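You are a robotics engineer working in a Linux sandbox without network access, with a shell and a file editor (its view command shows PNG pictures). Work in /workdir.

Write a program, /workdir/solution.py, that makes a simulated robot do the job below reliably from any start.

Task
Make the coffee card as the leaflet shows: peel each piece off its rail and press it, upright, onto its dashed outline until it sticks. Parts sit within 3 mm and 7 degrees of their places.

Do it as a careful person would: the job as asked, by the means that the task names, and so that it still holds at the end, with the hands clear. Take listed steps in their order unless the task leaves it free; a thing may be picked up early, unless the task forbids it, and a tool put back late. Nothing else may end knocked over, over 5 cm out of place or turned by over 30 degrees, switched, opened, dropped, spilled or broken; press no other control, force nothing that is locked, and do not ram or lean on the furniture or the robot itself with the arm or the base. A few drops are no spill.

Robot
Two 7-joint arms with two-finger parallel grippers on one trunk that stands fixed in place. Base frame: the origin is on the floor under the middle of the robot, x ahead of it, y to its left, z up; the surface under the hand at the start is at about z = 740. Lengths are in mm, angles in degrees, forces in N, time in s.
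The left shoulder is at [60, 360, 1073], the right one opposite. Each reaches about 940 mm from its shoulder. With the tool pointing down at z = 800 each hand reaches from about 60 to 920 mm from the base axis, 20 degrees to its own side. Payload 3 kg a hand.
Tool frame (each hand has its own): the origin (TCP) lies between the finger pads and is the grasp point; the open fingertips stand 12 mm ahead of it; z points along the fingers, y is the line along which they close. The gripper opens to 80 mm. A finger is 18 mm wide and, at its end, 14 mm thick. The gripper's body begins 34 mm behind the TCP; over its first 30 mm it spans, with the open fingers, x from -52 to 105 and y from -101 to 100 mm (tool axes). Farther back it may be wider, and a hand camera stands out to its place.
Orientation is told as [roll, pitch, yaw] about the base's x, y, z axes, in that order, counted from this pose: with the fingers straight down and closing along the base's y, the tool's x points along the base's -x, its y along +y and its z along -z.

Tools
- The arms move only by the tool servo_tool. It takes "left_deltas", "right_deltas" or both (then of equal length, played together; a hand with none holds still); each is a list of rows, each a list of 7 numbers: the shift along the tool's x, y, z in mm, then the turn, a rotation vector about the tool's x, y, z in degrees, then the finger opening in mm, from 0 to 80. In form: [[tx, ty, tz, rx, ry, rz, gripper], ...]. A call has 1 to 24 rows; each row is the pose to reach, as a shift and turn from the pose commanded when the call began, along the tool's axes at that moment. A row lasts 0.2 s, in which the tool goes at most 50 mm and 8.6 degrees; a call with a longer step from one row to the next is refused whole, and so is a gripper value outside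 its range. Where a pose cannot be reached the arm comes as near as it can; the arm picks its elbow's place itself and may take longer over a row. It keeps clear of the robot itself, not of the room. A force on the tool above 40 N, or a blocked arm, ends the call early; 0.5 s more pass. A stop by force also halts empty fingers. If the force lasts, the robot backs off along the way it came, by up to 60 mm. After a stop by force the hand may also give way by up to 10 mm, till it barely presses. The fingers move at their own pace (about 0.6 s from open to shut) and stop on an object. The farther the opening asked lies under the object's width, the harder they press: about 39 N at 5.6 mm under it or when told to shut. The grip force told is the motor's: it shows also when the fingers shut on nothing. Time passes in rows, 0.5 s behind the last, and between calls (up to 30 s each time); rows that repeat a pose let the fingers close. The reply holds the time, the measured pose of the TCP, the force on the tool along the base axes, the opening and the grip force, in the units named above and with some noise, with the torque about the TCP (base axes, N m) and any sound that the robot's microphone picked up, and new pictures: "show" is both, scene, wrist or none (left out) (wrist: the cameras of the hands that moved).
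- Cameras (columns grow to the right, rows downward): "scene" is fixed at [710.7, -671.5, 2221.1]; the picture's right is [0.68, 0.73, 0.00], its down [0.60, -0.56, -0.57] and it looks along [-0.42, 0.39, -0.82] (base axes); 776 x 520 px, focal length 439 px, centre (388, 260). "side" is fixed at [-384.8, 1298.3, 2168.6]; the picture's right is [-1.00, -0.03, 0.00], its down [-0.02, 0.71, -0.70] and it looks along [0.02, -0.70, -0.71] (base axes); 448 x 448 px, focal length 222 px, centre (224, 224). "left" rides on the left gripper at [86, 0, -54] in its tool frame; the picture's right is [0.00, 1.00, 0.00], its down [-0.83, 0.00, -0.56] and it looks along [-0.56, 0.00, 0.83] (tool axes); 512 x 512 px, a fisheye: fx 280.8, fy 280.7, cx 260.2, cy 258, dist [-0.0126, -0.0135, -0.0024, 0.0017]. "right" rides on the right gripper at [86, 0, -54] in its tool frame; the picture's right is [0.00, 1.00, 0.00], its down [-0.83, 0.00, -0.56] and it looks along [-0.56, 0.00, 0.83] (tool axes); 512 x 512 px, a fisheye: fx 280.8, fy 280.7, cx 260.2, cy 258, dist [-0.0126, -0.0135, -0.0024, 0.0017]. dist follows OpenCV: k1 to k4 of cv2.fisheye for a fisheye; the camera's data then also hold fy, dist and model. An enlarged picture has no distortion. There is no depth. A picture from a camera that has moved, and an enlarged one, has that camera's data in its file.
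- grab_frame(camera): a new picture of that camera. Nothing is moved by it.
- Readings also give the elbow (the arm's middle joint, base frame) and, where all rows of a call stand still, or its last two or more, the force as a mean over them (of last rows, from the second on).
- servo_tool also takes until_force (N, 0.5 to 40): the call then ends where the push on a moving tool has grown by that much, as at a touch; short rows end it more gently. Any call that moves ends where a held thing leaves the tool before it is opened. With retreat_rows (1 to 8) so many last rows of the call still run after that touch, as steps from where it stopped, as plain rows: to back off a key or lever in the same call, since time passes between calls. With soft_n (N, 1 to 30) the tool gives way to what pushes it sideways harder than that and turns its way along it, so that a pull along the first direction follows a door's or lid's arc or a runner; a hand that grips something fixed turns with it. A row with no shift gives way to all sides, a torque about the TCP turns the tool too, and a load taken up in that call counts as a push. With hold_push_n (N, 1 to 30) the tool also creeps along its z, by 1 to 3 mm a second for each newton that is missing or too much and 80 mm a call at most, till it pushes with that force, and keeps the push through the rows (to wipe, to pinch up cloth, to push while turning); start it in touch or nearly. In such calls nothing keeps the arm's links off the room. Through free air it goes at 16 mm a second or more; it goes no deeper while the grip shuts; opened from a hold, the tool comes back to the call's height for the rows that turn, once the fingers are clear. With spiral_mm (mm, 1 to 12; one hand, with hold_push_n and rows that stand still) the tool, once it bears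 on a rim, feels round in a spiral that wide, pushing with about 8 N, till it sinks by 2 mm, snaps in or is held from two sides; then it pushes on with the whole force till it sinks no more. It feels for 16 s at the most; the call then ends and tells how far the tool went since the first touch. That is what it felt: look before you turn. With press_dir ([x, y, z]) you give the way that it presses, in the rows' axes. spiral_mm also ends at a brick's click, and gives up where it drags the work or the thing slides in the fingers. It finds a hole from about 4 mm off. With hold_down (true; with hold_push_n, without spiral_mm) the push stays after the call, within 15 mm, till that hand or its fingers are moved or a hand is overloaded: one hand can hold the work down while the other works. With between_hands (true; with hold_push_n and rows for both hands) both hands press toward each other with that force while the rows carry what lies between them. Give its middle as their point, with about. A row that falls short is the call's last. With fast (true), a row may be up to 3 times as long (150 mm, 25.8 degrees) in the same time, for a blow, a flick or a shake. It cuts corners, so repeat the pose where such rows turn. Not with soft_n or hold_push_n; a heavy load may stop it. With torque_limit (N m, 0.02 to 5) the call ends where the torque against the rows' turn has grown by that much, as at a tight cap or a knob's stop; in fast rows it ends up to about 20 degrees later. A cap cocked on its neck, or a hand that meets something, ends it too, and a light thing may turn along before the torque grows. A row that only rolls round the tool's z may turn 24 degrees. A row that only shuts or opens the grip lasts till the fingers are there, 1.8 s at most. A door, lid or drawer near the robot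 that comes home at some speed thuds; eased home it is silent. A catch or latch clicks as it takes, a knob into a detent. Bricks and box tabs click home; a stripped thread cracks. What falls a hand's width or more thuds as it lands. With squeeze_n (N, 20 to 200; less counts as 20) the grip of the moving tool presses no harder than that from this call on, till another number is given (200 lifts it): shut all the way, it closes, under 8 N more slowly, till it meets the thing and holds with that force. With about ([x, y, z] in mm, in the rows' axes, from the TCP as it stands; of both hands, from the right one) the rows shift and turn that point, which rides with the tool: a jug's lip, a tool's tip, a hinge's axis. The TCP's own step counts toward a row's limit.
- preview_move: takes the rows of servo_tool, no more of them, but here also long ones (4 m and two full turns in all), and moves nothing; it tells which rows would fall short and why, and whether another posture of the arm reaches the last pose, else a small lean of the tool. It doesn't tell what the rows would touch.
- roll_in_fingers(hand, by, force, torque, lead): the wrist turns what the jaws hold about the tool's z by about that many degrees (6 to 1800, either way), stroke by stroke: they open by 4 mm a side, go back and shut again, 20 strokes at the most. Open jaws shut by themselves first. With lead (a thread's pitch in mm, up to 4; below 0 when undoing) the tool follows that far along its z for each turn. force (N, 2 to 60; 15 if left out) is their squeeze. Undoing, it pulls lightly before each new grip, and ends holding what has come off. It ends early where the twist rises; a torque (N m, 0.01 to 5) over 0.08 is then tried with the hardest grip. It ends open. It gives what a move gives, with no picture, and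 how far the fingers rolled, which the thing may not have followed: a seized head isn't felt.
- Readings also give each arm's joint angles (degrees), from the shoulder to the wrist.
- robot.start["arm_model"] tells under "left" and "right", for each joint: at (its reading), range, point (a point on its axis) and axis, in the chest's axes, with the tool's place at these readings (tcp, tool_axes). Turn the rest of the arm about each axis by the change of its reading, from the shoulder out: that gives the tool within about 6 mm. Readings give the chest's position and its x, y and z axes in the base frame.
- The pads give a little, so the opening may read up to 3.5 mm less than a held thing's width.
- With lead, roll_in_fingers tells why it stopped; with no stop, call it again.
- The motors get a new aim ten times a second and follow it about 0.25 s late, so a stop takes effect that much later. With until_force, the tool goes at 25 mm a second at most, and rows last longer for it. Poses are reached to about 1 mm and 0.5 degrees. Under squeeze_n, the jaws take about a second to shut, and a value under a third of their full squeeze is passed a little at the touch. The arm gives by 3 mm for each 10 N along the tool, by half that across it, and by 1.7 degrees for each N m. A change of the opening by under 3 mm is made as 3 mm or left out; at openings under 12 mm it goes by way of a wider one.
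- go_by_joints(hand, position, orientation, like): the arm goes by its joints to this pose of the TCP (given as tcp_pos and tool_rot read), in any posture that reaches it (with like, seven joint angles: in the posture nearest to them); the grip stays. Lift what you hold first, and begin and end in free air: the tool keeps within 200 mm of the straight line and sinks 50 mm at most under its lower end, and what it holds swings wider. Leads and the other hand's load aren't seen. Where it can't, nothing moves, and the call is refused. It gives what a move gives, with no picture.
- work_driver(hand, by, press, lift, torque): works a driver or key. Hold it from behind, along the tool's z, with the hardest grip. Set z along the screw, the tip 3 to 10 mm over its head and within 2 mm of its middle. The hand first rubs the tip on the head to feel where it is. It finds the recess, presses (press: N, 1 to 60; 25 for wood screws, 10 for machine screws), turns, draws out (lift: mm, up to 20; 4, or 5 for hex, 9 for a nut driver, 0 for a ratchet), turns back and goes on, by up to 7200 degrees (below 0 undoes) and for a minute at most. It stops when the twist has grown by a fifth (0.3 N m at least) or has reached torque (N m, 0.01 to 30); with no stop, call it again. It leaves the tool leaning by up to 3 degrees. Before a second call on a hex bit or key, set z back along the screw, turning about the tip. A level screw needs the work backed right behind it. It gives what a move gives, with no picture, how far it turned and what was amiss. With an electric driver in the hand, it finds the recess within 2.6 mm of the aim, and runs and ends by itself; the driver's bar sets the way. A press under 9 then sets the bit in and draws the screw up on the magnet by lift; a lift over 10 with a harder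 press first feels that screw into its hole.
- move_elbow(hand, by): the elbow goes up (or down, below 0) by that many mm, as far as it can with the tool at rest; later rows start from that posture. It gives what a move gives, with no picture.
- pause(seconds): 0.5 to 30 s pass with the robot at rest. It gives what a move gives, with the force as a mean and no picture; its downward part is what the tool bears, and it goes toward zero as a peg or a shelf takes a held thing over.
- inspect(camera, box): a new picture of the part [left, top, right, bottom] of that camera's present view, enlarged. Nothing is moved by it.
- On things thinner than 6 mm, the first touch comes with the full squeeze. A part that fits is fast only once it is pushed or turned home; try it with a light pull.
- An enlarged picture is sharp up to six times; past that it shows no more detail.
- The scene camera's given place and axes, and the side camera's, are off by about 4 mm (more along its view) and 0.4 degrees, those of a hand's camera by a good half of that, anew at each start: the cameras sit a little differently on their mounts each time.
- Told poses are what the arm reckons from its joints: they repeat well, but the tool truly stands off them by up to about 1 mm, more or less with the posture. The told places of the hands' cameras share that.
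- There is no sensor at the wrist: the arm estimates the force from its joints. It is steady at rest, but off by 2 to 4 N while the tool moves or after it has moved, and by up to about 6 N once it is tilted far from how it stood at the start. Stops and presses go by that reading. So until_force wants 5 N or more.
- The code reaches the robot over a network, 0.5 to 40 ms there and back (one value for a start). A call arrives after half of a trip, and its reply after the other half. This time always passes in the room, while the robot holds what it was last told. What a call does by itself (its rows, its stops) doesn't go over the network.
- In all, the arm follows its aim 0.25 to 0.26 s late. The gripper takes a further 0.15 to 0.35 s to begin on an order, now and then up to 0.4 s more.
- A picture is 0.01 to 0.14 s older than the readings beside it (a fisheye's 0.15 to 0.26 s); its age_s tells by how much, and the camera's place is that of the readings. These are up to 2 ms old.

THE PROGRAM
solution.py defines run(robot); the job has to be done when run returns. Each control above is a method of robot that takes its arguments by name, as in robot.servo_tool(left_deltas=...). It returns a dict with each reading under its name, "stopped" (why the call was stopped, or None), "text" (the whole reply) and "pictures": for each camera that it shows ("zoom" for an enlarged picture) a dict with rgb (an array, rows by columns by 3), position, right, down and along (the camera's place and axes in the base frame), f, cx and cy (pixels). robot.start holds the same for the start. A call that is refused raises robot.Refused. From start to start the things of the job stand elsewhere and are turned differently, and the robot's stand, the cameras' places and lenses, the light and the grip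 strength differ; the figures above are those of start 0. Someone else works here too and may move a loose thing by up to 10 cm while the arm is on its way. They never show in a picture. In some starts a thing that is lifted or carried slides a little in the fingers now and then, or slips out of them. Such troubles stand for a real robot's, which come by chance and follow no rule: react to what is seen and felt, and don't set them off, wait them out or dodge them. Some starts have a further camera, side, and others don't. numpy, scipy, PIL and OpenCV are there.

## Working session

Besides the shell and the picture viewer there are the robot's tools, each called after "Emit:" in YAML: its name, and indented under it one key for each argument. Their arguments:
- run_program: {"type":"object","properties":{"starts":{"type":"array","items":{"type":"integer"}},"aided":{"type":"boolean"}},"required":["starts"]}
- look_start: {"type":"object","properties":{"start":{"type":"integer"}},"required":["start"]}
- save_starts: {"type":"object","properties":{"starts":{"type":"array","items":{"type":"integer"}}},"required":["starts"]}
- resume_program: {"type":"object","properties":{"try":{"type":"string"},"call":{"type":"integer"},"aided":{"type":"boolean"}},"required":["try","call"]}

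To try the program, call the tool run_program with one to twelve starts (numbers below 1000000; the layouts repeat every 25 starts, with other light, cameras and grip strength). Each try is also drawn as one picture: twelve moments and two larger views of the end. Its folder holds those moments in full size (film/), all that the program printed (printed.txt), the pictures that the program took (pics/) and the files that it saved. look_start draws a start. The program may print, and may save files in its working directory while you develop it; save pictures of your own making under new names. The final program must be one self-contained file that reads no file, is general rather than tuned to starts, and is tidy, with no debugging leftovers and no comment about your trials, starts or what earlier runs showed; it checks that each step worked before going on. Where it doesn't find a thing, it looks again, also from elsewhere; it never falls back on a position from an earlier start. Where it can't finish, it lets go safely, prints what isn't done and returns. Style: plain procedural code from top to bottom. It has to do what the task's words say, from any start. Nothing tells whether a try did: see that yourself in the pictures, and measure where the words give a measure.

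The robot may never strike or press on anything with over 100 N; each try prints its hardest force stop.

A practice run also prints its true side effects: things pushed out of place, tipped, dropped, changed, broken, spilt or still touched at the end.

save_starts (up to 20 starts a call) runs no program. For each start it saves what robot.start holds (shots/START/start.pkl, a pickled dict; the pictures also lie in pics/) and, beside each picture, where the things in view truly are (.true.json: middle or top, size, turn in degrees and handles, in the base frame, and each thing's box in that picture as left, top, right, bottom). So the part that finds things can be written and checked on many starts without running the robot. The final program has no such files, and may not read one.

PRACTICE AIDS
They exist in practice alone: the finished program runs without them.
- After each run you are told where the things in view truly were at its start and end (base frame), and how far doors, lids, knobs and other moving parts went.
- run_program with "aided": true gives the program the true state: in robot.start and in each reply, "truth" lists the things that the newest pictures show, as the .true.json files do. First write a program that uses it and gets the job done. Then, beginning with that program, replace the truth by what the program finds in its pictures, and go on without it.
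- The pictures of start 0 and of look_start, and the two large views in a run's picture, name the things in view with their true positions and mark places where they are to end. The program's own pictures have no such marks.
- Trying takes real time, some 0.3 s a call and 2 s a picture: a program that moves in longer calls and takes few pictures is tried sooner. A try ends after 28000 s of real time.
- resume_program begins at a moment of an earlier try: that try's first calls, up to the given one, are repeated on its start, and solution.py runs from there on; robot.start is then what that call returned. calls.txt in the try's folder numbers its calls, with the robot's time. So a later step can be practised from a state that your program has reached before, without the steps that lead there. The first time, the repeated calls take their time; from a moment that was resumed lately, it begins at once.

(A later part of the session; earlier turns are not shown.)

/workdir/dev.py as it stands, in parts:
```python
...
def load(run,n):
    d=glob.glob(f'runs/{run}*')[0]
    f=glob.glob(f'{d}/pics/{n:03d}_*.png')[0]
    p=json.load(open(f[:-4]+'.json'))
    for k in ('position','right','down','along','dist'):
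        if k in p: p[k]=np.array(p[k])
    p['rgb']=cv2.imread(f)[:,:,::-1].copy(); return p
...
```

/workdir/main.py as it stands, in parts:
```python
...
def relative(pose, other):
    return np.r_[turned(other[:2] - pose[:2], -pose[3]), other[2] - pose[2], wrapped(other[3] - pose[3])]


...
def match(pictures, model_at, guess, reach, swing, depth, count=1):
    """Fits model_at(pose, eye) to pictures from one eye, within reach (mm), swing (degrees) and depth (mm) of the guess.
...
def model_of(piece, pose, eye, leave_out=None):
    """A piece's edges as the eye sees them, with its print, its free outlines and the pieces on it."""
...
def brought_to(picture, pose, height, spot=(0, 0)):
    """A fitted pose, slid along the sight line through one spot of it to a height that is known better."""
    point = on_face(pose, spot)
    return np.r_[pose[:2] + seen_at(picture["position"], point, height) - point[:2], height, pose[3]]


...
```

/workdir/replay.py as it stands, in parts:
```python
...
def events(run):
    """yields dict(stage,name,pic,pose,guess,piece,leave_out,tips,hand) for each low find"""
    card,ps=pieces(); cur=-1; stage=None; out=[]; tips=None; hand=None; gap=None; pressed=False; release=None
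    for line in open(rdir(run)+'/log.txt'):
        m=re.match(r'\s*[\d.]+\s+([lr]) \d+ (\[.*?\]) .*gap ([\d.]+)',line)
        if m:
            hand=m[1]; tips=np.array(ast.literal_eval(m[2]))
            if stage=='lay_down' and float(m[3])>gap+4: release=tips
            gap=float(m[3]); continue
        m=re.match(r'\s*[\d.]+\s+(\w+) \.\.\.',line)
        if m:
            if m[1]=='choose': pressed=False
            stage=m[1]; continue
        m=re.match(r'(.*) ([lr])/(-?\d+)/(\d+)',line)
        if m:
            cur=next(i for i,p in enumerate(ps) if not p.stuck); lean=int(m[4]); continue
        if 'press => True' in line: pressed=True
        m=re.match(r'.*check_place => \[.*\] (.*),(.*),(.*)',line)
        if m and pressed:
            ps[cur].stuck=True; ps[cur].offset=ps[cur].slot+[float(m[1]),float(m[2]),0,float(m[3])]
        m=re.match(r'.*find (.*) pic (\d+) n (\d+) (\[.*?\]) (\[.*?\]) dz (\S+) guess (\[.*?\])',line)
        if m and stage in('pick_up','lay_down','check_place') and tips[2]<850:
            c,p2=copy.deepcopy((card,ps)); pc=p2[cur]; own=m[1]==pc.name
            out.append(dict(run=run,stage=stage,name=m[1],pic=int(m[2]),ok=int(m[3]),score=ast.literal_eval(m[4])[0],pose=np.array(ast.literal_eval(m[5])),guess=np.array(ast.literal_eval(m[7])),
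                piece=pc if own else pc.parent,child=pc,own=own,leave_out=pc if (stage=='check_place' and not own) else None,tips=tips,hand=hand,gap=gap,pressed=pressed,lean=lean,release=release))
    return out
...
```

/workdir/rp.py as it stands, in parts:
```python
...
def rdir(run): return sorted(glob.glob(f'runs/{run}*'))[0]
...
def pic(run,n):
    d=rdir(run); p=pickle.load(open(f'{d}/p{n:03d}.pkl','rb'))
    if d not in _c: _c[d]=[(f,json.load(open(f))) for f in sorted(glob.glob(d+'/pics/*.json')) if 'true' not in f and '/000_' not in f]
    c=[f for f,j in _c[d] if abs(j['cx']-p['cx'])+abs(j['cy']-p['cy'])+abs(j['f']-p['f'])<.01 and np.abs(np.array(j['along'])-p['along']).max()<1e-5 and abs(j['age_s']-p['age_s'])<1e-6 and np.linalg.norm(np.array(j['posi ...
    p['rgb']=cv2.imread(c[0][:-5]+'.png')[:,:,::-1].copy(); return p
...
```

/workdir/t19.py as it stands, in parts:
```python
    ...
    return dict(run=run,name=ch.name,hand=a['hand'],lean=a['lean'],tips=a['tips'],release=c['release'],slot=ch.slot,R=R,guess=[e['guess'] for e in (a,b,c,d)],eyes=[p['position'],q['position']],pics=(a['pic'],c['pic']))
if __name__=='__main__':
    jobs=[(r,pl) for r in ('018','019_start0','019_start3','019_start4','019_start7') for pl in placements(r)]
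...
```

View /workdir/my/a.png

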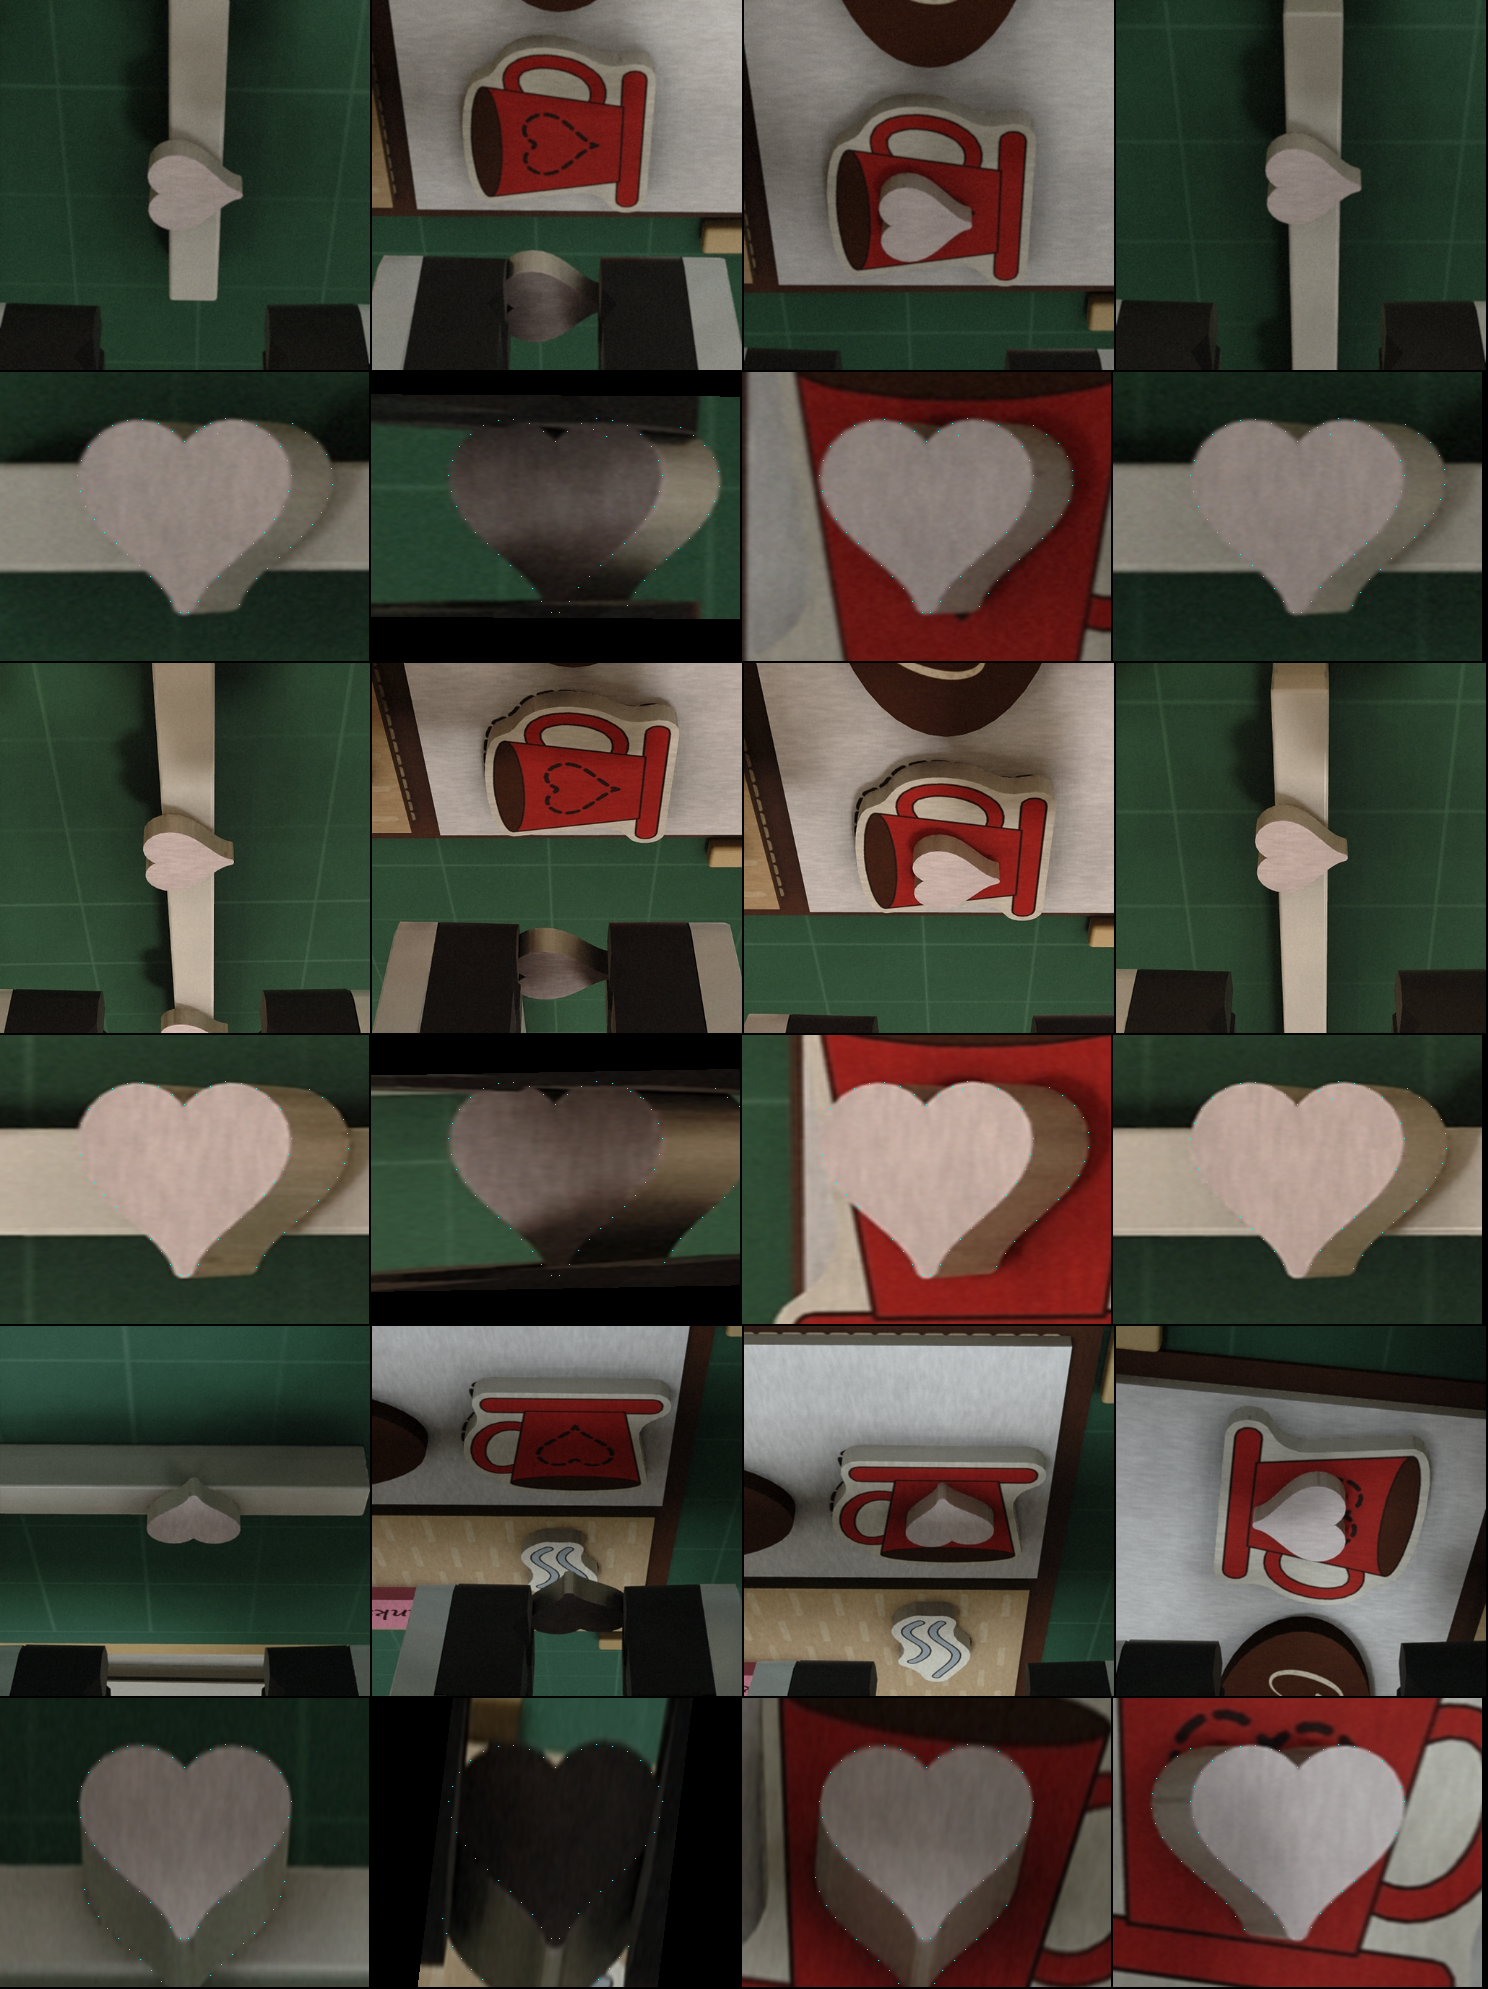

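```bash
cd /workdir && grep -v '\.\.\.$' runs/019_start3/log.txt | grep -B22 -A22 LAYFAIL | cut -c1-200 | grep -v "find .* pic 3[0-9] n . \[.*,.*,.*,.*,.*,"; echo ======; grep -v '\.\.\.$' runs/019_start7/log.txt | grep -B22 -A6 UNSEEN | cut -c1-200; echo =====; grep -h "SOUND\|stopped" runs/019*/log.txt | grep -v TOUCH | cut -c1-260
```

```text
 240.0          l 4 [761.0, -26.7, 753.9, -90.1] err [-1.6, 18.4, 0.0, 0.0] F [0.1, 0.8, 0.9] gap 0.0 22.1  
 241.1          l 3 [761.4, -27.4, 764.4, -90.1] err [-1.2, 17.7, 0.5, 0.0] F [-0.4, 1.0, -0.7] gap 0.0 21.5  
 241.1   press => True P
 242.9          l 6 [761.0, 27.9, 779.1, -90.1] err [-1.7, 18.0, 0.0, 0.0] F [0.6, 0.0, 0.3] gap 66.3 0.1  
 242.9     find card pic 27 n 1 [0.84] [731.66, 10.47, 752.81, -90.12] dz 0.71 guess [729.87, 11.47, 752.1, -90.0] t 0.6
 242.9     find tan panel pic 27 n 1 [0.85] [762.81, 10.78, 755.08, -90.08] dz 0.98 guess [762.17, 9.63, 754.1, -90.12] t 0.8
 242.9   check_place => [762.82, 9.69, 754.1, -90.08] -0.1,0.7,0.0
 242.9   choose => 
yellow cup r/180/0
 249.0          l 17 [456.8, 497.8, 999.1, 0.1] err [-2.9, 17.9, -2.0, 0.1] F [0.7, -0.2, 0.5] gap 66.3 0.1  
 252.1          r 13 [643.8, -158.4, 783.4, 90.1] err [-1.1, 0.2, -0.7, 0.1] F [0.5, 2.4, -0.5] gap 34.0 0.2  
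 252.1     find yellow cup pic 28 n 1 [0.77] [644.44, -159.61, 763.16, -89.89] dz 3.06 guess [644.89, -158.64, 760.1, -90.0] t 0.2
 253.3          r 2 [642.8, -158.9, 771.5, 90.0] err [-1.7, -0.3, -0.6, -0.1] F [-0.2, 2.2, 1.0] gap 34.0 0.0  
 254.2          r 2 [643.5, -158.7, 764.1, 90.0] err [-1.0, -0.1, 0.0, -0.1] F [-1.3, 2.1, 0.6] gap 34.0 0.0  
 257.8          r 16 [644.2, -158.7, 750.9, 90.0] err [-0.3, -0.1, 5.8, -0.1] F [-0.9, 2.0, 0.7] gap 34.0 0.4 stopped in row 15 (right hand): TOUCH 
 258.7          r 2 [643.9, -158.4, 758.0, 90.0] err [-0.6, 0.0, -0.2, -0.1] F [-0.4, 1.3, -2.7] gap 34.0 0.1  
 260.1          r 2 [644.1, -158.4, 758.1, 90.0] err [-0.4, 0.0, -0.1, -0.1] F [0.6, 1.7, -2.2] gap 30.3 1.0  
 261.3          r 2 [644.0, -158.4, 758.0, 90.0] err [-0.5, 0.0, -0.2, -0.1] F [-1.7, 1.0, -2.1] gap 26.9 17.7  
 262.6          r 4 [643.8, -159.0, 763.1, 90.0] err [-0.7, -0.6, 0.2, -0.1] F [1.0, 0.2, -1.8] gap 26.9 17.7  
 263.8          r 3 [643.5, -158.8, 783.8, 90.0] err [-1.0, -0.4, -0.1, -0.1] F [0.3, 2.5, -1.3] gap 26.9 18.0  
 263.8   pick_up => [-0.01, -0.46, 3.9, -179.89] mat 750.9 
 265.2          r 6 [698.3, -62.3, 778.8, 89.6] err [-6.6, -10.3, 0.8, 0.2] F [0.3, 2.4, -1.5] gap 25.8 0.0 stopped in row 5 (right hand): the held thing left the tool 
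 265.2   lay_down => False LAYFAIL
 266.2          r 2 [698.4, -62.3, 778.8, 89.6] err [-6.5, -10.3, 0.8, 0.2] F [1.3, 2.7, -1.9] gap 34.0 0.0  
 267.1          r 2 [698.6, -62.4, 783.9, 89.6] err [0.3, -0.1, 0.0, 0.0] F [0.1, 1.3, -1.4] gap 34.0 0.0  
 270.3          r 13 [709.6, 11.4, 1061.3, 0.0] err [-0.3, 0.2, 0.4, 0.0] F [1.5, 0.6, -0.1] gap 34.0 0.1  
 270.3   survey => True S [729.97, 12.42, 750.9, -90.0] {'white panel': 0, 'tan panel': 0, 'yellow cup': 1, 'teal cup': 1, 'red cup': 1, 'banner': 1, 'oval': 1, 'steam': 3, 'heart': 3}
 270.3   choose => 
yellow cup r/180/0
 285.0          r 13 [674.8, -99.4, 783.4, 91.4] err [0.5, -0.4, -0.5, 0.1] F [-0.3, 1.9, 0.3] gap 34.0 0.0  
 286.2          r 2 [673.9, -102.8, 765.3, 91.3] err [-0.3, 0.2, -0.6, 0.0] F [-0.4, 2.0, -0.7] gap 34.0 0.1  
 287.1          r 2 [674.8, -103.2, 758.2, 91.3] err [0.6, -0.2, 0.3, 0.0] F [0.0, 3.0, -0.2] gap 34.0 0.1  
 289.4          r 11 [674.9, -103.1, 750.9, 91.3] err [0.7, -0.1, 6.0, 0.0] F [-1.1, 0.9, 1.6] gap 34.0 0.1 stopped in row 9 (right hand): TOUCH 
 290.2          r 1 [674.5, -101.5, 750.9, 91.3] err [0.3, -0.2, -0.2, 0.0] F [-0.6, 1.7, 0.5] gap 34.0 0.0  
 291.6          r 2 [674.5, -101.6, 750.9, 91.3] err [0.3, -0.3, -0.2, 0.0] F [-0.6, 1.8, 0.4] gap 29.9 0.0  
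 292.6          r 2 [674.5, -101.5, 750.9, 91.3] err [0.3, -0.2, -0.2, 0.0] F [-0.6, 1.8, 0.5] gap 26.9 18.2  
======
steam l/90/0
 394.0          l 13 [730.2, -11.2, 784.3, -0.6] err [-0.0, 0.2, 0.0, 0.1] F [0.8, -1.3, 0.7] gap 22.1 0.2  
 394.0     find steam pic 45 n 1 [0.81] [730.65, -10.37, 762.66, -89.87] dz 2.36 guess [730.26, -11.43, 760.3, -90.66] t 0.1
 395.1          l 2 [731.1, -10.1, 772.0, 0.2] err [0.1, 0.3, -0.3, 0.1] F [0.0, -1.0, 0.3] gap 22.1 0.1  
 396.0          l 2 [731.3, -10.1, 763.9, 0.2] err [0.3, 0.3, -0.4, 0.1] F [1.7, -0.1, 1.5] gap 22.1 0.0  
 398.2          l 16 [731.3, -9.8, 759.2, 0.2] err [0.3, 0.6, 13.9, 0.1] F [-0.1, -0.7, 0.0] gap 22.1 0.0 stopped in row 8 (left hand): TOUCH 
 398.9          l 1 [731.3, -9.9, 759.2, 0.2] err [0.3, 0.5, -0.2, 0.1] F [0.1, -0.7, -0.2] gap 22.1 0.0  
 400.2          l 2 [731.3, -9.9, 759.2, 0.2] err [0.3, 0.5, -0.2, 0.1] F [0.2, -0.7, -0.3] gap 18.2 0.1  
 401.6          l 2 [731.2, -9.7, 759.3, 0.2] err [0.2, 0.7, -0.1, 0.1] F [1.3, -1.5, -0.8] gap 13.5 31.6 stopped in row 2 (left hand): the held thing left the tool 
 402.7          l 3 [731.0, -9.8, 762.9, 0.2] err [-0.0, 0.6, -0.3, 0.1] F [0.5, -1.2, 0.4] gap 13.5 31.3  
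 403.9          l 3 [730.9, -9.5, 783.6, 0.2] err [-0.2, 0.9, -0.6, 0.1] F [0.7, -1.5, -0.7] gap 13.5 31.3  
 403.9   pick_up => [-0.16, -0.69, 2.9, -90.07] mat 751.2 
 406.8          l 11 [752.4, 227.0, 778.8, -0.3] err [-0.4, 0.7, -0.5, -0.1] F [0.2, -2.2, 0.3] gap 13.5 31.1  
 406.8     find steam pic 46 n 1 [0.68] [751.97, 227.08, 781.93, -92.49] dz 0.23 guess [752.28, 226.31, 781.7, -90.37] t 0.1
 406.8     find tan panel pic 46 n 1 [0.53] [757.84, 159.97, 755.8, -90.54] dz 1.6 guess [761.0, 158.95, 754.2, -90.26] t 0.4
 408.2          l 2 [750.9, 226.9, 767.8, 1.6] err [-0.6, 0.4, -0.5, -0.1] F [0.2, -2.2, 2.0] gap 13.5 30.9  
 409.3          l 3 [751.2, 226.9, 757.9, 1.6] err [-0.3, 0.4, 0.1, -0.1] F [-0.4, -1.7, 0.9] gap 13.5 32.1  
 410.6          l 4 [751.5, 227.1, 753.9, 1.6] err [0.0, 0.6, -0.1, -0.1] F [0.1, -1.4, 1.7] gap 13.5 30.9  
 411.9          l 2 [751.5, 227.1, 753.8, 1.6] err [0.0, 0.6, -0.2, -0.1] F [0.1, -1.5, 0.9] gap 21.4 0.0  
 413.5          l 5 [751.3, 227.2, 784.1, 1.6] err [-0.2, 0.7, -0.1, -0.1] F [0.1, -1.3, -0.2] gap 21.4 0.0  
 413.5   lay_down => True 
 413.5     find tan panel pic 47 n 0 [0.44] [762.3, 161.29, 752.38, -90.27] dz -1.82 guess [761.0, 158.95, 754.2, -90.26] t 0.4
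 413.5   check_place => None UNSEEN
 416.2          l 9 [709.0, 158.9, 1061.0, -0.0] err [-1.5, 0.3, -0.2, -0.0] F [0.8, -1.5, 0.4] gap 21.4 0.0  
 417.2          l 2 [711.2, 159.4, 1060.9, 0.1] err [0.6, 0.8, -0.3, 0.1] F [1.2, -1.2, -0.3] gap 21.4 0.0  
 417.2     find card pic 54 n 1 [0.73] [729.61, 160.08, 753.22, -89.85] dz 1.02 guess [728.86, 159.07, 752.2, -90.0] t 0.8
 417.2     find steam pic 54 n 3 [0.88, 0.87, 0.85, 0.29, 0.28, 0.27, 0.25, 0.25, 0.23] [730.41, -120.81, 763.32, -90.39] dz 1.12 guess [728.86, 159.07, 762.2, -90.0] t 1.5
 417.2     find heart pic 54 n 3 [0.69, 0.68, 0.66, 0.46, 0.44, 0.41, 0.41, 0.37, 0.24] [809.46, -118.02, 765.7, -90.29] dz 3.5 guess [728.86, 159.07, 762.2, -90.0] t 1.4
 417.2   survey => True S [728.86, 159.07, 751.2, -90.0] {'white panel': 0, 'tan panel': 0, 'yellow cup': 0, 'teal cup': 0, 'red cup': 0, 'banner': 0, 'oval': 0, 'steam': 3, 'heart': 3}
=====
 265.2          r 6 [698.3, -62.3, 778.8, 89.6] err [-6.6, -10.3, 0.8, 0.2] F [0.3, 2.4, -1.5] gap 25.8 0.0 stopped in row 5 (right hand): the held thing left the tool 
 532.5          r 2 [731.6, -215.9, 758.9, -0.3] err [-0.3, 1.0, -0.2, 0.1] F [0.6, 0.9, 0.0] gap 13.6 27.5 stopped in row 2 (right hand): the held thing left the tool 
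 569.3          r 2 [731.5, -269.9, 759.0, -0.3] err [0.6, 0.1, -0.1, -0.0] F [0.6, 1.0, 0.2] gap 13.3 26.7 stopped in row 2 (right hand): the held thing left the tool 
 390.4          l 2 [729.2, -112.5, 759.7, -0.1] err [-0.8, -0.4, -0.1, -0.0] F [-0.3, 1.5, 0.7] gap 13.3 31.2 stopped in row 2 (left hand): the held thing left the tool 
 429.6          r 2 [732.1, -222.9, 759.7, 0.1] err [1.5, -1.1, -0.2, -0.4] F [0.9, 0.5, -0.6] gap 13.1 30.8 stopped in row 2 (right hand): the held thing left the tool 
 466.1          r 2 [731.1, -166.9, 759.0, 0.2] err [0.3, 0.1, -0.2, -0.2] F [0.1, -0.6, 1.0] gap 13.3 30.6 stopped in row 2 (right hand): the held thing left the tool 
 401.6          l 2 [731.2, -9.7, 759.3, 0.2] err [0.2, 0.7, -0.1, 0.1] F [1.3, -1.5, -0.8] gap 13.5 31.6 stopped in row 2 (left hand): the held thing left the tool 
 431.8          l 2 [750.5, 227.3, 754.0, -0.8] err [-0.2, -0.5, -0.1, -0.3] F [0.9, -2.7, 2.2] gap 13.5 16.1 stopped in row 2 (left hand): the held thing left the tool 
 522.0          l 2 [749.4, 96.4, 753.9, -0.7] err [-0.7, 0.0, -0.0, 0.3] F [-0.5, -0.2, 2.1] gap 13.2 32.4 stopped in row 2 (left hand): the held thing left the tool 
```

```bash
cd /workdir && grep -v '\.\.\.$' runs/019_start4/log.txt | grep -B21 -A3 UNSEEN | cut -c1-200
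```

```text
 599.9     find heart pic 65 n 1 [0.53] [808.27, -111.26, 763.26, -89.73] dz 3.46 guess [809.82, -110.86, 759.8, -90.03] t 0.1
 600.9          r 2 [808.4, -110.3, 772.5, 89.9] err [0.1, -0.6, 0.7, -0.4] F [-1.1, -0.7, -0.8] gap 18.2 0.1  
 601.8          r 2 [807.9, -110.2, 764.4, 89.9] err [-0.4, -0.5, 0.6, -0.4] F [0.1, -0.2, 0.1] gap 18.2 0.1  
 605.2          r 16 [808.4, -110.6, 751.0, 89.9] err [0.1, -0.8, 6.2, -0.4] F [-0.1, 0.2, 1.0] gap 18.2 0.1 stopped in row 15 (right hand): TOUCH 
 606.1          r 2 [807.8, -111.1, 758.2, 89.9] err [-0.5, -1.1, -0.1, -0.4] F [0.8, -0.7, -0.1] gap 18.2 0.1  
 607.5          r 2 [808.3, -110.3, 758.1, 89.9] err [0.0, -0.3, -0.2, -0.4] F [0.4, -0.5, -0.7] gap 14.0 0.1  
 608.9          r 2 [808.3, -110.3, 758.1, 89.9] err [0.0, -0.3, -0.2, -0.4] F [0.5, -0.6, -0.6] gap 11.2 18.2  
 610.2          r 4 [808.4, -110.4, 762.6, 89.9] err [0.1, -0.4, -0.4, -0.4] F [-0.1, 0.1, -1.7] gap 11.2 18.3  
 611.3          r 3 [807.8, -110.7, 783.2, 89.9] err [-0.5, -0.8, -0.8, -0.4] F [-0.6, -0.2, -0.9] gap 11.2 18.1  
 611.3   pick_up => [0.33, 0.03, 3.9, -179.63] mat 751.0 
 613.5          r 8 [704.8, -1.6, 781.1, 89.3] err [0.5, -0.2, 0.0, -0.3] F [-0.4, -0.3, 0.2] gap 11.2 18.6  
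 613.5     find heart pic 66 n 0 [0.19] [704.59, -1.75, 785.86, -91.42] dz 0.86 guess [704.77, -1.31, 785.0, -90.33] t 0.0
 613.5     find yellow cup pic 66 n 1 [0.66] [702.32, -4.67, 757.92, -89.58] dz 0.92 guess [704.75, -2.93, 757.0, -90.06] t 0.1
 614.5          r 2 [701.9, -3.4, 770.6, 89.8] err [0.1, -1.1, -0.4, -0.2] F [-1.4, 1.1, 1.3] gap 11.2 18.0  
 615.6          r 3 [702.3, -2.9, 760.1, 89.8] err [0.5, -0.6, -0.4, -0.2] F [0.0, -0.1, -0.1] gap 11.2 18.2  
 616.9          r 4 [702.4, -3.0, 756.8, 89.8] err [0.6, -0.7, 0.1, -0.2] F [0.1, 0.1, 1.0] gap 11.2 18.3  
 618.0          r 2 [702.4, -3.1, 756.7, 89.8] err [0.6, -0.8, 0.0, -0.2] F [0.1, 0.2, 1.0] gap 18.2 0.0  
 619.5          r 5 [702.5, -2.8, 784.0, 89.8] err [0.7, -0.5, 0.0, -0.2] F [1.0, -0.5, -0.4] gap 18.2 0.1  
 619.5   lay_down => True 
 619.5     find yellow cup pic 67 n 1 [0.63] [702.84, -4.66, 757.98, -89.53] dz 0.98 guess [704.75, -2.93, 757.0, -90.06] t 0.1
 619.5     find heart pic 67 n 0 [0.44] [702.39, -3.44, 761.3, -90.53] dz 1.3 guess [702.33, -1.94, 760.0, -89.53] t 0.0
 619.5   check_place => None UNSEEN
 622.8          r 13 [710.3, 57.5, 1061.0, -0.1] err [1.1, -0.1, 0.0, -0.1] F [0.4, 0.1, -0.7] gap 18.2 0.1  
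 622.8     find card pic 74 n 1 [0.72] [726.06, 58.89, 752.81, -89.49] dz 0.81 guess [725.25, 59.16, 752.0, -89.48] t 0.9
 622.8     find heart pic 74 n 3 [0.84, 0.83, 0.82, 0.27, 0.23, 0.21, 0.2, 0.2, 0.2] [700.69, -2.32, 765.02, -89.6] dz 3.02 guess [725.25, 59.16, 762.0, -89.48] t 1.4
--
 628.4     find heart pic 75 n 1 [0.56] [702.59, -3.67, 759.96, -90.34] dz -0.04 guess [701.31, -2.83, 760.0, -89.6] t 0.1
 629.4          r 2 [703.1, -0.5, 765.8, 89.4] err [0.4, -0.7, -0.2, -0.3] F [0.3, -0.6, -0.2] gap 18.2 0.0  
 630.3          r 2 [703.1, 0.1, 758.0, 89.3] err [0.4, -0.1, 0.0, -0.4] F [2.1, 0.2, -0.7] gap 18.2 0.1  
 631.5          r 11 [703.3, -0.1, 756.8, 89.3] err [0.6, -0.3, 11.8, -0.4] F [2.0, -0.7, -0.4] gap 18.2 0.1 stopped in row 3 (right hand): TOUCH 
 632.2          r 1 [703.3, -4.2, 756.5, 89.3] err [0.7, -0.7, -0.5, -0.4] F [-0.2, -0.4, -1.2] gap 18.2 0.1  
 633.6          r 2 [703.3, -4.2, 756.5, 89.3] err [0.7, -0.7, -0.5, -0.4] F [-0.2, -0.3, -1.4] gap 14.0 0.0  
 635.0          r 2 [703.3, -4.2, 756.5, 89.3] err [0.7, -0.7, -0.5, -0.4] F [-0.1, -0.4, -1.3] gap 11.2 18.6  
 636.1          r 3 [703.3, -4.3, 760.6, 89.3] err [0.7, -0.8, -0.2, -0.4] F [0.1, -0.3, -1.9] gap 11.2 18.0  
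 637.2          r 3 [703.1, -3.6, 783.7, 89.3] err [0.5, -0.1, -0.3, -0.4] F [0.7, 0.1, -1.3] gap 11.2 18.4  
 637.2   pick_up => [0.68, 0.7, 3.3, -179.64] mat 751.0 
 638.2          r 2 [703.1, -3.7, 781.3, 90.1] err [0.7, -0.4, -0.4, -0.2] F [1.0, 0.5, -0.9] gap 11.2 18.3  
 638.2     find heart pic 76 n 0 [0.17] [703.65, -14.31, 788.1, -104.32] dz 3.5 guess [702.38, -3.03, 784.6, -89.54] t 0.1
 638.2     find yellow cup pic 76 n 1 [0.67] [702.74, -5.37, 758.07, -89.58] dz 1.07 guess [702.24, -4.43, 757.0, -89.32] t 0.1
 639.2          r 2 [703.3, -3.9, 771.0, 90.1] err [0.4, -0.7, -0.0, 0.0] F [-0.1, -0.9, -0.5] gap 11.2 18.4  
 640.4          r 3 [703.7, -3.9, 759.9, 90.1] err [0.8, -0.7, -0.6, 0.0] F [-0.1, 0.3, 0.8] gap 11.2 18.6  
 641.7          r 4 [703.6, -3.8, 756.8, 90.1] err [0.7, -0.6, 0.1, 0.0] F [1.0, 0.8, 0.4] gap 11.2 18.3  
 642.8          r 2 [703.5, -3.7, 756.8, 89.8] err [0.6, -0.5, 0.1, -0.3] F [1.3, 0.1, 0.7] gap 18.2 0.1  
 644.3          r 5 [703.0, -3.6, 783.6, 89.8] err [0.1, -0.4, -0.4, -0.3] F [0.5, -0.1, -0.7] gap 18.2 0.1  
 644.3   lay_down => True 
 644.3     find yellow cup pic 77 n 1 [0.63] [703.79, -4.41, 757.53, -89.56] dz 0.53 guess [702.24, -4.43, 757.0, -89.32] t 0.1
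 644.3     find heart pic 77 n 0 [0.41] [704.09, -2.36, 760.7, -90.2] dz 0.7 guess [703.28, -2.11, 760.0, -89.56] t 0.1
 644.3   check_place => None UNSEEN
 647.6          r 13 [705.8, 58.8, 1061.1, -0.4] err [0.6, -0.4, 0.1, -0.4] F [0.8, 0.4, 1.3] gap 18.2 0.1  
 647.6     find card pic 84 n 1 [0.71] [728.12, 59.59, 754.33, -89.86] dz 2.33 guess [726.79, 58.65, 752.0, -90.0] t 0.9
 647.6     find heart pic 84 n 3 [0.83, 0.81, 0.78, 0.24, 0.24, 0.23, 0.2, 0.2, 0.19] [702.81, 33.73, 765.5, -91.31] dz 3.5 guess [726.79, 58.65, 762.0, -90.0] t 1.5
```

```bash
cd /workdir && grep -v '\.\.\.$' runs/019_start3/log.txt | awk '$1>=215 && $1<=243' | cut -c1-200; sed -n '150,175p' runs/019_start3/calls.txt | cut -c1-250; python3 -c "
import pickle; s=pickle.load(open('shots/3/start.pkl','rb')); print(s['chest position'],s['chest axes'],s['arm_model']['left']['point'][:3])"
```

```text
 215.0          l 11 [762.7, 9.3, 753.8, -90.1] err [1.5, -1.4, 6.4, 0.0] F [1.0, 0.0, 10.2] gap 0.0 22.0  
 217.0          l 7 [762.7, 9.3, 753.8, -90.0] err [1.9, -1.6, 8.4, 0.1] F [-1.0, 1.1, 13.8] gap 0.0 21.4  
 218.3          l 4 [762.6, 9.3, 753.9, -90.1] err [-0.2, -0.6, 0.0, 0.0] F [0.2, 0.6, 2.9] gap 0.0 21.9  
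 219.4          l 3 [762.6, 9.4, 763.7, -90.1] err [-0.2, -0.5, -0.2, 0.0] F [-0.3, 0.8, 1.3] gap 0.0 21.8  
 220.6          l 3 [762.4, 64.0, 763.5, -90.1] err [-0.5, -0.9, -0.6, 0.0] F [0.6, 0.0, 1.3] gap 0.0 21.3  
 221.9          l 4 [763.3, 65.1, 756.9, -90.1] err [0.4, 0.2, -0.2, 0.0] F [0.3, 0.7, 0.7] gap 0.0 22.2  
 223.9          l 9 [763.1, 64.6, 753.9, -90.1] err [0.2, -0.3, 6.8, 0.0] F [-0.2, 0.6, 1.2] gap 0.0 21.9 stopped in row 7 (left hand): TOUCH 
 226.6          l 11 [763.0, 64.6, 753.8, -90.0] err [1.7, -1.0, 6.4, 0.1] F [0.6, 1.2, 11.3] gap 0.0 22.0  
 227.8          l 3 [763.0, 64.7, 753.9, -90.1] err [0.1, -0.2, 0.0, 0.0] F [-0.3, 0.3, 1.5] gap 0.0 22.0  
 228.9          l 3 [762.6, 64.8, 763.1, -90.1] err [-0.3, -0.1, -0.8, 0.0] F [-0.3, 1.0, -0.2] gap 0.0 22.2  
 230.6          l 6 [761.1, -27.7, 764.0, -90.1] err [-1.6, 17.4, -0.1, 0.0] F [0.4, 0.2, 0.5] gap 0.0 22.0  
 232.1          l 4 [761.2, -26.4, 757.4, -90.1] err [-1.4, 18.7, 0.3, 0.0] F [-0.2, -1.1, 0.7] gap 0.0 22.0  
 234.0          l 9 [761.2, -26.8, 753.9, -90.1] err [-1.4, 18.3, 6.8, 0.0] F [0.1, 0.9, 1.4] gap 0.0 21.9 stopped in row 7 (left hand): TOUCH 
 236.7          l 11 [761.3, -26.8, 753.8, -90.0] err [0.1, 17.4, 6.4, 0.1] F [-3.1, 2.5, 10.3] gap 0.0 21.4  
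 238.7          l 7 [761.3, -26.8, 753.8, -90.0] err [0.5, 17.2, 8.4, 0.1] F [-0.5, 1.1, 12.7] gap 0.0 22.2  
 240.0          l 4 [761.0, -26.7, 753.9, -90.1] err [-1.6, 18.4, 0.0, 0.0] F [0.1, 0.8, 0.9] gap 0.0 22.1  
 241.1          l 3 [761.4, -27.4, 764.4, -90.1] err [-1.2, 17.7, 0.5, 0.0] F [-0.4, 1.0, -0.7] gap 0.0 21.5  
 241.1   press => True P
 242.9          l 6 [761.0, 27.9, 779.1, -90.1] err [-1.7, 18.0, 0.0, 0.0] F [0.6, 0.0, 0.3] gap 66.3 0.1  
 242.9     find card pic 27 n 1 [0.84] [731.66, 10.47, 752.81, -90.12] dz 0.71 guess [729.87, 11.47, 752.1, -90.0] t 0.6
 242.9     find tan panel pic 27 n 1 [0.85] [762.81, 10.78, 755.08, -90.08] dz 0.98 guess [762.17, 9.63, 754.1, -90.12] t 0.8
 242.9   check_place => [762.82, 9.69, 754.1, -90.08] -0.1,0.7,0.0
 242.9   choose => 
150 218.3 s servo_tool
151 219.4 s servo_tool
152 220.6 s servo_tool
153 221.9 s servo_tool
154 223.9 s servo_tool
155 226.6 s servo_tool
156 227.8 s servo_tool
157 228.9 s servo_tool
158 230.6 s servo_tool
159 232.1 s servo_tool
160 234.0 s servo_tool
161 236.7 s servo_tool
162 238.7 s servo_tool
163 240.0 s servo_tool
164 241.1 s servo_tool
165 242.9 s servo_tool
166 242.9 s inspect
167 249.0 s servo_tool
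168 252.1 s servo_tool
169 252.2 s inspect
170 253.3 s servo_tool
171 254.2 s servo_tool
172 257.8 s servo_tool
173 258.7 s servo_tool
174 260.1 s servo_tool
175 261.3 s servo_tool
[-0.1, -0.1, 1073.0] [[1.0, 0.0004, 0.0], [-0.0004, 1.0, 0.0], [0.0, 0.0, 1.0]] [[60.0, 360.0, 0.0], [60.0, 360.0, 0.0], [57.5, 360.6, 316.0]]
```

```bash
cd /workdir && cat > t21.py <<'E'
from replay import *
import sys
for run in sys.argv[1:]:
    print(run,end=' ')
    for e in events(run):
        if e['stage']=='lay_down' and e['own']:
            p=dict(position=pickle.load(open(rdir(run)+'/p%03d.pkl'%e['pic'],'rb'))['position'])
            d=relative(e['guess'],brought_to(p,e['pose']-[0,0,0,0],e['guess'][2]+.9))
            print('%s%s(%.1f,%.1f,%.1f)'%(e['name'][:2],'' if e['ok'] else '?',d[0],d[1],d[3]),end=' ')
    print()
E
python3 t21.py 018 019_start0 019_start3 019_start4 019_start7
```

```text
018 wh(-0.8,-0.1,-0.1) ta(-1.2,-0.1,0.0) ye(0.0,-1.2,-0.0) te(1.3,-0.8,-0.2) re(-1.1,-0.0,0.1) ba(-1.1,-0.2,-0.0) ov(-1.8,-0.2,-0.1) st?(-0.5,-1.2,-1.0) 
019_start0 wh(-1.4,-0.5,-0.1) wh(-0.2,-0.4,0.0) 
019_start3 wh(1.6,1.4,-0.3) wh(-0.7,0.3,0.0) wh(-0.6,1.7,0.1) wh(0.1,0.9,0.0) wh(-0.8,1.1,0.1) ta(-0.7,1.5,-0.1) ye(-0.2,-0.5,0.3) te(1.7,-0.2,-0.1) re(0.5,-1.2,0.0) ba(-0.6,1.0,-0.6) ov(-0.8,1.3,-0.3) st(0.5,-1.0,-0.5) st(-1.1,-1.5,-0.5) st(-0.1,-0.4,-0.4) he?(0.0,0.4,0.1) he?(-0.5,0.7,1.9) he?(-0.3,-0.7,-1.8) he?(-0.2,-0.5,-0.1) 
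019_start4 wh(-1.7,-0.1,-0.1) wh(-1.2,-0.1,-0.1) wh(-1.2,-0.2,-0.1) ta(-1.6,-0.3,0.0) ye(0.1,0.3,0.0) te(-0.3,-0.2,0.1) re(-1.6,-0.7,-0.1) ba(-1.3,-0.9,-0.0) ov(-0.9,-0.7,0.0) st(0.6,-0.1,-3.1) st(1.4,-0.9,-0.2) st(-0.0,-1.3,-0.2) he?(0.9,0.2,-1.0) he?(8.9,-3.3,-3.8) he?(-0.2,0.1,-1.5) he?(0.5,-0.2,-1.1) he?(7.8,1.2,-14.8) he?(8.7,0.2,-19.1) 
019_start7 wh(0.8,0.2,-0.1) wh(-1.2,0.0,-0.0) ta(-1.4,-0.6,0.0) ye(-1.1,0.1,-0.0) ye(-1.7,0.2,-0.0) te(-0.2,0.4,-0.0) te(-1.0,0.6,0.1) re(0.1,-0.0,0.2) ba(-1.9,0.3,-0.0) ov(0.2,-0.5,0.1) st(-0.8,-1.2,-2.1) st(0.0,-1.8,-3.7) st(-0.5,-1.5,-1.3) st(0.1,0.1,-1.7) st(-0.3,-1.7,-1.8) he?(-0.3,-3.5,7.4) he?(0.1,-0.3,-1.1) he?(-0.7,0.3,0.2) he?(-0.6,-1.4,0.7) he?(-0.5,0.2,0.3) 
```

```bash
cd /workdir && cat > t22.py <<'E'
from replay import *
import main,sys
from multiprocessing import Pool
def make(K,OFF,G=3):
    def edge_field(view, covered, scale):
        width = max(0.3 * scale, 0.7)
        smooth = cv2.GaussianBlur(np.log(view + OFF), (0, 0), width)
        du, dv = (cv2.Sobel(smooth, cv2.CV_32F, *order) * (scale / 8) for order in ((1, 0), (0, 1)))
        uu, uv, vv = (cv2.Sobel(smooth.sum(2), cv2.CV_32F, *order) * (K*scale ** 2 / 8) for order in ((2, 0), (1, 1), (0, 2)))
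        slope = np.sqrt((du * du + dv * dv).sum(2)) + 1e-6
        field = np.dstack([(du * du - dv * dv).sum(2) / slope, (2 * du * dv).sum(2) / slope, uu - vv, 2 * uv])
        known = cv2.erode(covered.astype(np.uint8), np.ones((3, 3), np.uint8), iterations=int(3 * width) + 2)
        field *= known[..., None]
        energy = cv2.GaussianBlur((field ** 2).sum(2), (0, 0), 1.5 * width)
        grain = G * np.median(energy[known > 0]) if known.any() else 0.0
        return field, np.sqrt(energy + np.float32(grain + 1e-4))[..., None], known[..., None].astype(np.float32)
    return edge_field
CFG=[(1,50,3),(.5,50,3),(.35,50,3),(.25,50,3),(.35,25,3),(.35,25,1.5)]
def one(e):
    p=pic(e['run'],e['pic']); out=[]
    for c in CFG:
        main.edge_field=make(*c)
        r=match([p],lambda pose,eye:model_of(e['piece'],pose,eye,e['leave_out']),e['guess']+[0,0,.9,0] if e['stage']!='pick_up' else e['pose'],14,3,1.5,3)
        out.append((r[0][0],r[1][0],np.linalg.norm(r[0][1][:2]-e['pose'][:2])))
    return (e['name'].split()[-1],e['stage'],e['own']),out
if __name__=='__main__':
    ev=[e for r in ('019_start3','019_start4','019_start7') for e in events(r) if not e['pressed'] and not (e['name'] in('card','white panel') and e['child'].name=='white panel' and e['pic']>10)]
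    with Pool(2) as P: out=P.map(one,ev)
    print(CFG)
    for k in sorted({o[0] for o in out}):
        a=np.array([o[1] for o in out if o[0]==k])
        print('%-32s'%str(k),len(a),' | '.join('%.2f %.2f f%.2f'%(a[:,i,0].min(),np.median(a[:,i,0]),a[:,i,1].max()) for i in range(len(CFG))))
E
time python3 t22.py
```

```text
[(1, 50, 3), (0.5, 50, 3), (0.35, 50, 3), (0.25, 50, 3), (0.35, 25, 3), (0.35, 25, 1.5)]
('banner', 'check_place', True)  3 0.52 0.57 f0.38 | 0.81 0.83 f0.55 | 0.86 0.88 f0.57 | 0.88 0.90 f0.57 | 0.86 0.87 f0.57 | 0.88 0.90 f0.57
('banner', 'lay_down', True)     3 0.51 0.53 f0.32 | 0.73 0.75 f0.43 | 0.80 0.80 f0.45 | 0.83 0.83 f0.48 | 0.79 0.80 f0.45 | 0.83 0.84 f0.46
('banner', 'pick_up', True)      3 0.68 0.70 f0.45 | 0.94 0.95 f0.60 | 0.95 0.95 f0.61 | 0.95 0.96 f0.62 | 0.95 0.95 f0.62 | 0.95 0.95 f0.62
('card', 'check_place', False)   6 0.74 0.79 f0.66 | 0.88 0.89 f0.70 | 0.85 0.88 f0.69 | 0.75 0.84 f0.66 | 0.81 0.88 f0.68 | 0.81 0.89 f0.69
('card', 'lay_down', False)      6 0.27 0.32 f0.27 | 0.29 0.34 f0.27 | 0.30 0.33 f0.28 | 0.30 0.31 f0.29 | 0.30 0.33 f0.28 | 0.30 0.33 f0.29
('cup', 'check_place', False)    15 0.60 0.63 f0.20 | 0.67 0.71 f0.25 | 0.70 0.74 f0.28 | 0.71 0.76 f0.29 | 0.69 0.74 f0.27 | 0.71 0.75 f0.79
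('cup', 'check_place', True)     11 0.61 0.69 f0.16 | 0.71 0.77 f0.20 | 0.74 0.80 f0.25 | 0.76 0.82 f0.26 | 0.74 0.80 f0.24 | 0.75 0.81 f0.24
('cup', 'lay_down', False)       15 0.66 0.68 f0.18 | 0.70 0.74 f0.23 | 0.72 0.76 f0.26 | 0.72 0.77 f0.27 | 0.71 0.76 f0.25 | 0.73 0.77 f0.25
('cup', 'lay_down', True)        11 0.67 0.72 f0.15 | 0.75 0.78 f0.19 | 0.76 0.79 f0.16 | 0.76 0.80 f0.20 | 0.75 0.79 f0.20 | 0.78 0.81 f0.20
('cup', 'pick_up', True)         12 0.70 0.78 f0.18 | 0.78 0.89 f0.23 | 0.81 0.90 f0.24 | 0.82 0.89 f0.25 | 0.80 0.90 f0.24 | 0.81 0.90 f0.24
('heart', 'check_place', True)   15 0.49 0.56 f0.20 | 0.74 0.82 f0.31 | 0.81 0.88 f0.37 | 0.84 0.89 f0.40 | 0.81 0.87 f0.36 | 0.84 0.89 f0.38
('heart', 'lay_down', True)      15 0.16 0.25 f0.28 | 0.26 0.39 f0.44 | 0.35 0.44 f0.47 | 0.34 0.47 f0.49 | 0.30 0.45 f0.46 | 0.35 0.51 f0.46
('heart', 'pick_up', True)       15 0.49 0.53 f0.20 | 0.73 0.77 f0.33 | 0.75 0.81 f0.38 | 0.76 0.83 f0.41 | 0.75 0.80 f0.37 | 0.75 0.81 f0.39
('oval', 'check_place', True)    3 0.60 0.65 f0.23 | 0.82 0.87 f0.32 | 0.84 0.89 f0.34 | 0.86 0.91 f0.34 | 0.85 0.90 f0.34 | 0.85 0.90 f0.34
('oval', 'lay_down', True)       3 0.50 0.51 f0.14 | 0.68 0.73 f0.21 | 0.72 0.76 f0.23 | 0.74 0.78 f0.25 | 0.74 0.78 f0.23 | 0.77 0.81 f0.24
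('oval', 'pick_up', True)        3 0.70 0.73 f0.24 | 0.91 0.92 f0.30 | 0.93 0.93 f0.35 | 0.94 0.94 f0.36 | 0.94 0.94 f0.35 | 0.94 0.94 f0.37
('panel', 'check_place', False)  28 0.45 0.69 f0.45 | 0.58 0.84 f0.71 | 0.59 0.87 f0.91 | 0.59 0.85 f0.87 | 0.59 0.86 f0.86 | 0.61 0.87 f0.87
('panel', 'check_place', True)   6 0.82 0.85 f0.48 | 0.86 0.92 f0.53 | 0.81 0.87 f0.53 | 0.75 0.81 f0.52 | 0.81 0.87 f0.53 | 0.81 0.87 f0.54
('panel', 'lay_down', False)     28 0.43 0.59 f0.34 | 0.51 0.68 f0.61 | 0.37 0.69 f0.49 | 0.37 0.67 f0.62 | 0.37 0.69 f0.49 | 0.38 0.70 f0.63
('panel', 'lay_down', True)      6 0.76 0.83 f0.38 | 0.79 0.86 f0.88 | 0.74 0.80 f0.43 | 0.66 0.72 f0.77 | 0.70 0.80 f0.86 | 0.75 0.81 f0.44
('panel', 'pick_up', True)       6 0.82 0.86 f0.49 | 0.88 0.92 f0.55 | 0.81 0.87 f0.91 | 0.75 0.81 f0.54 | 0.80 0.87 f0.69 | 0.81 0.88 f0.79
('steam', 'check_place', True)   10 0.77 0.78 f0.16 | 0.91 0.92 f0.22 | 0.93 0.94 f0.25 | 0.94 0.95 f0.26 | 0.93 0.94 f0.25 | 0.94 0.95 f0.27
('steam', 'lay_down', True)      11 0.64 0.67 f0.15 | 0.72 0.76 f0.20 | 0.75 0.79 f0.22 | 0.75 0.79 f0.23 | 0.75 0.79 f0.22 | 0.77 0.81 f0.25
('steam', 'pick_up', True)       11 0.78 0.80 f0.17 | 0.93 0.95 f0.24 | 0.95 0.96 f0.26 | 0.95 0.97 f0.28 | 0.95 0.96 f0.26 | 0.95 0.96 f0.29
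real	3m33.111s
user	6m28.422s
sys	0m16.125s
```

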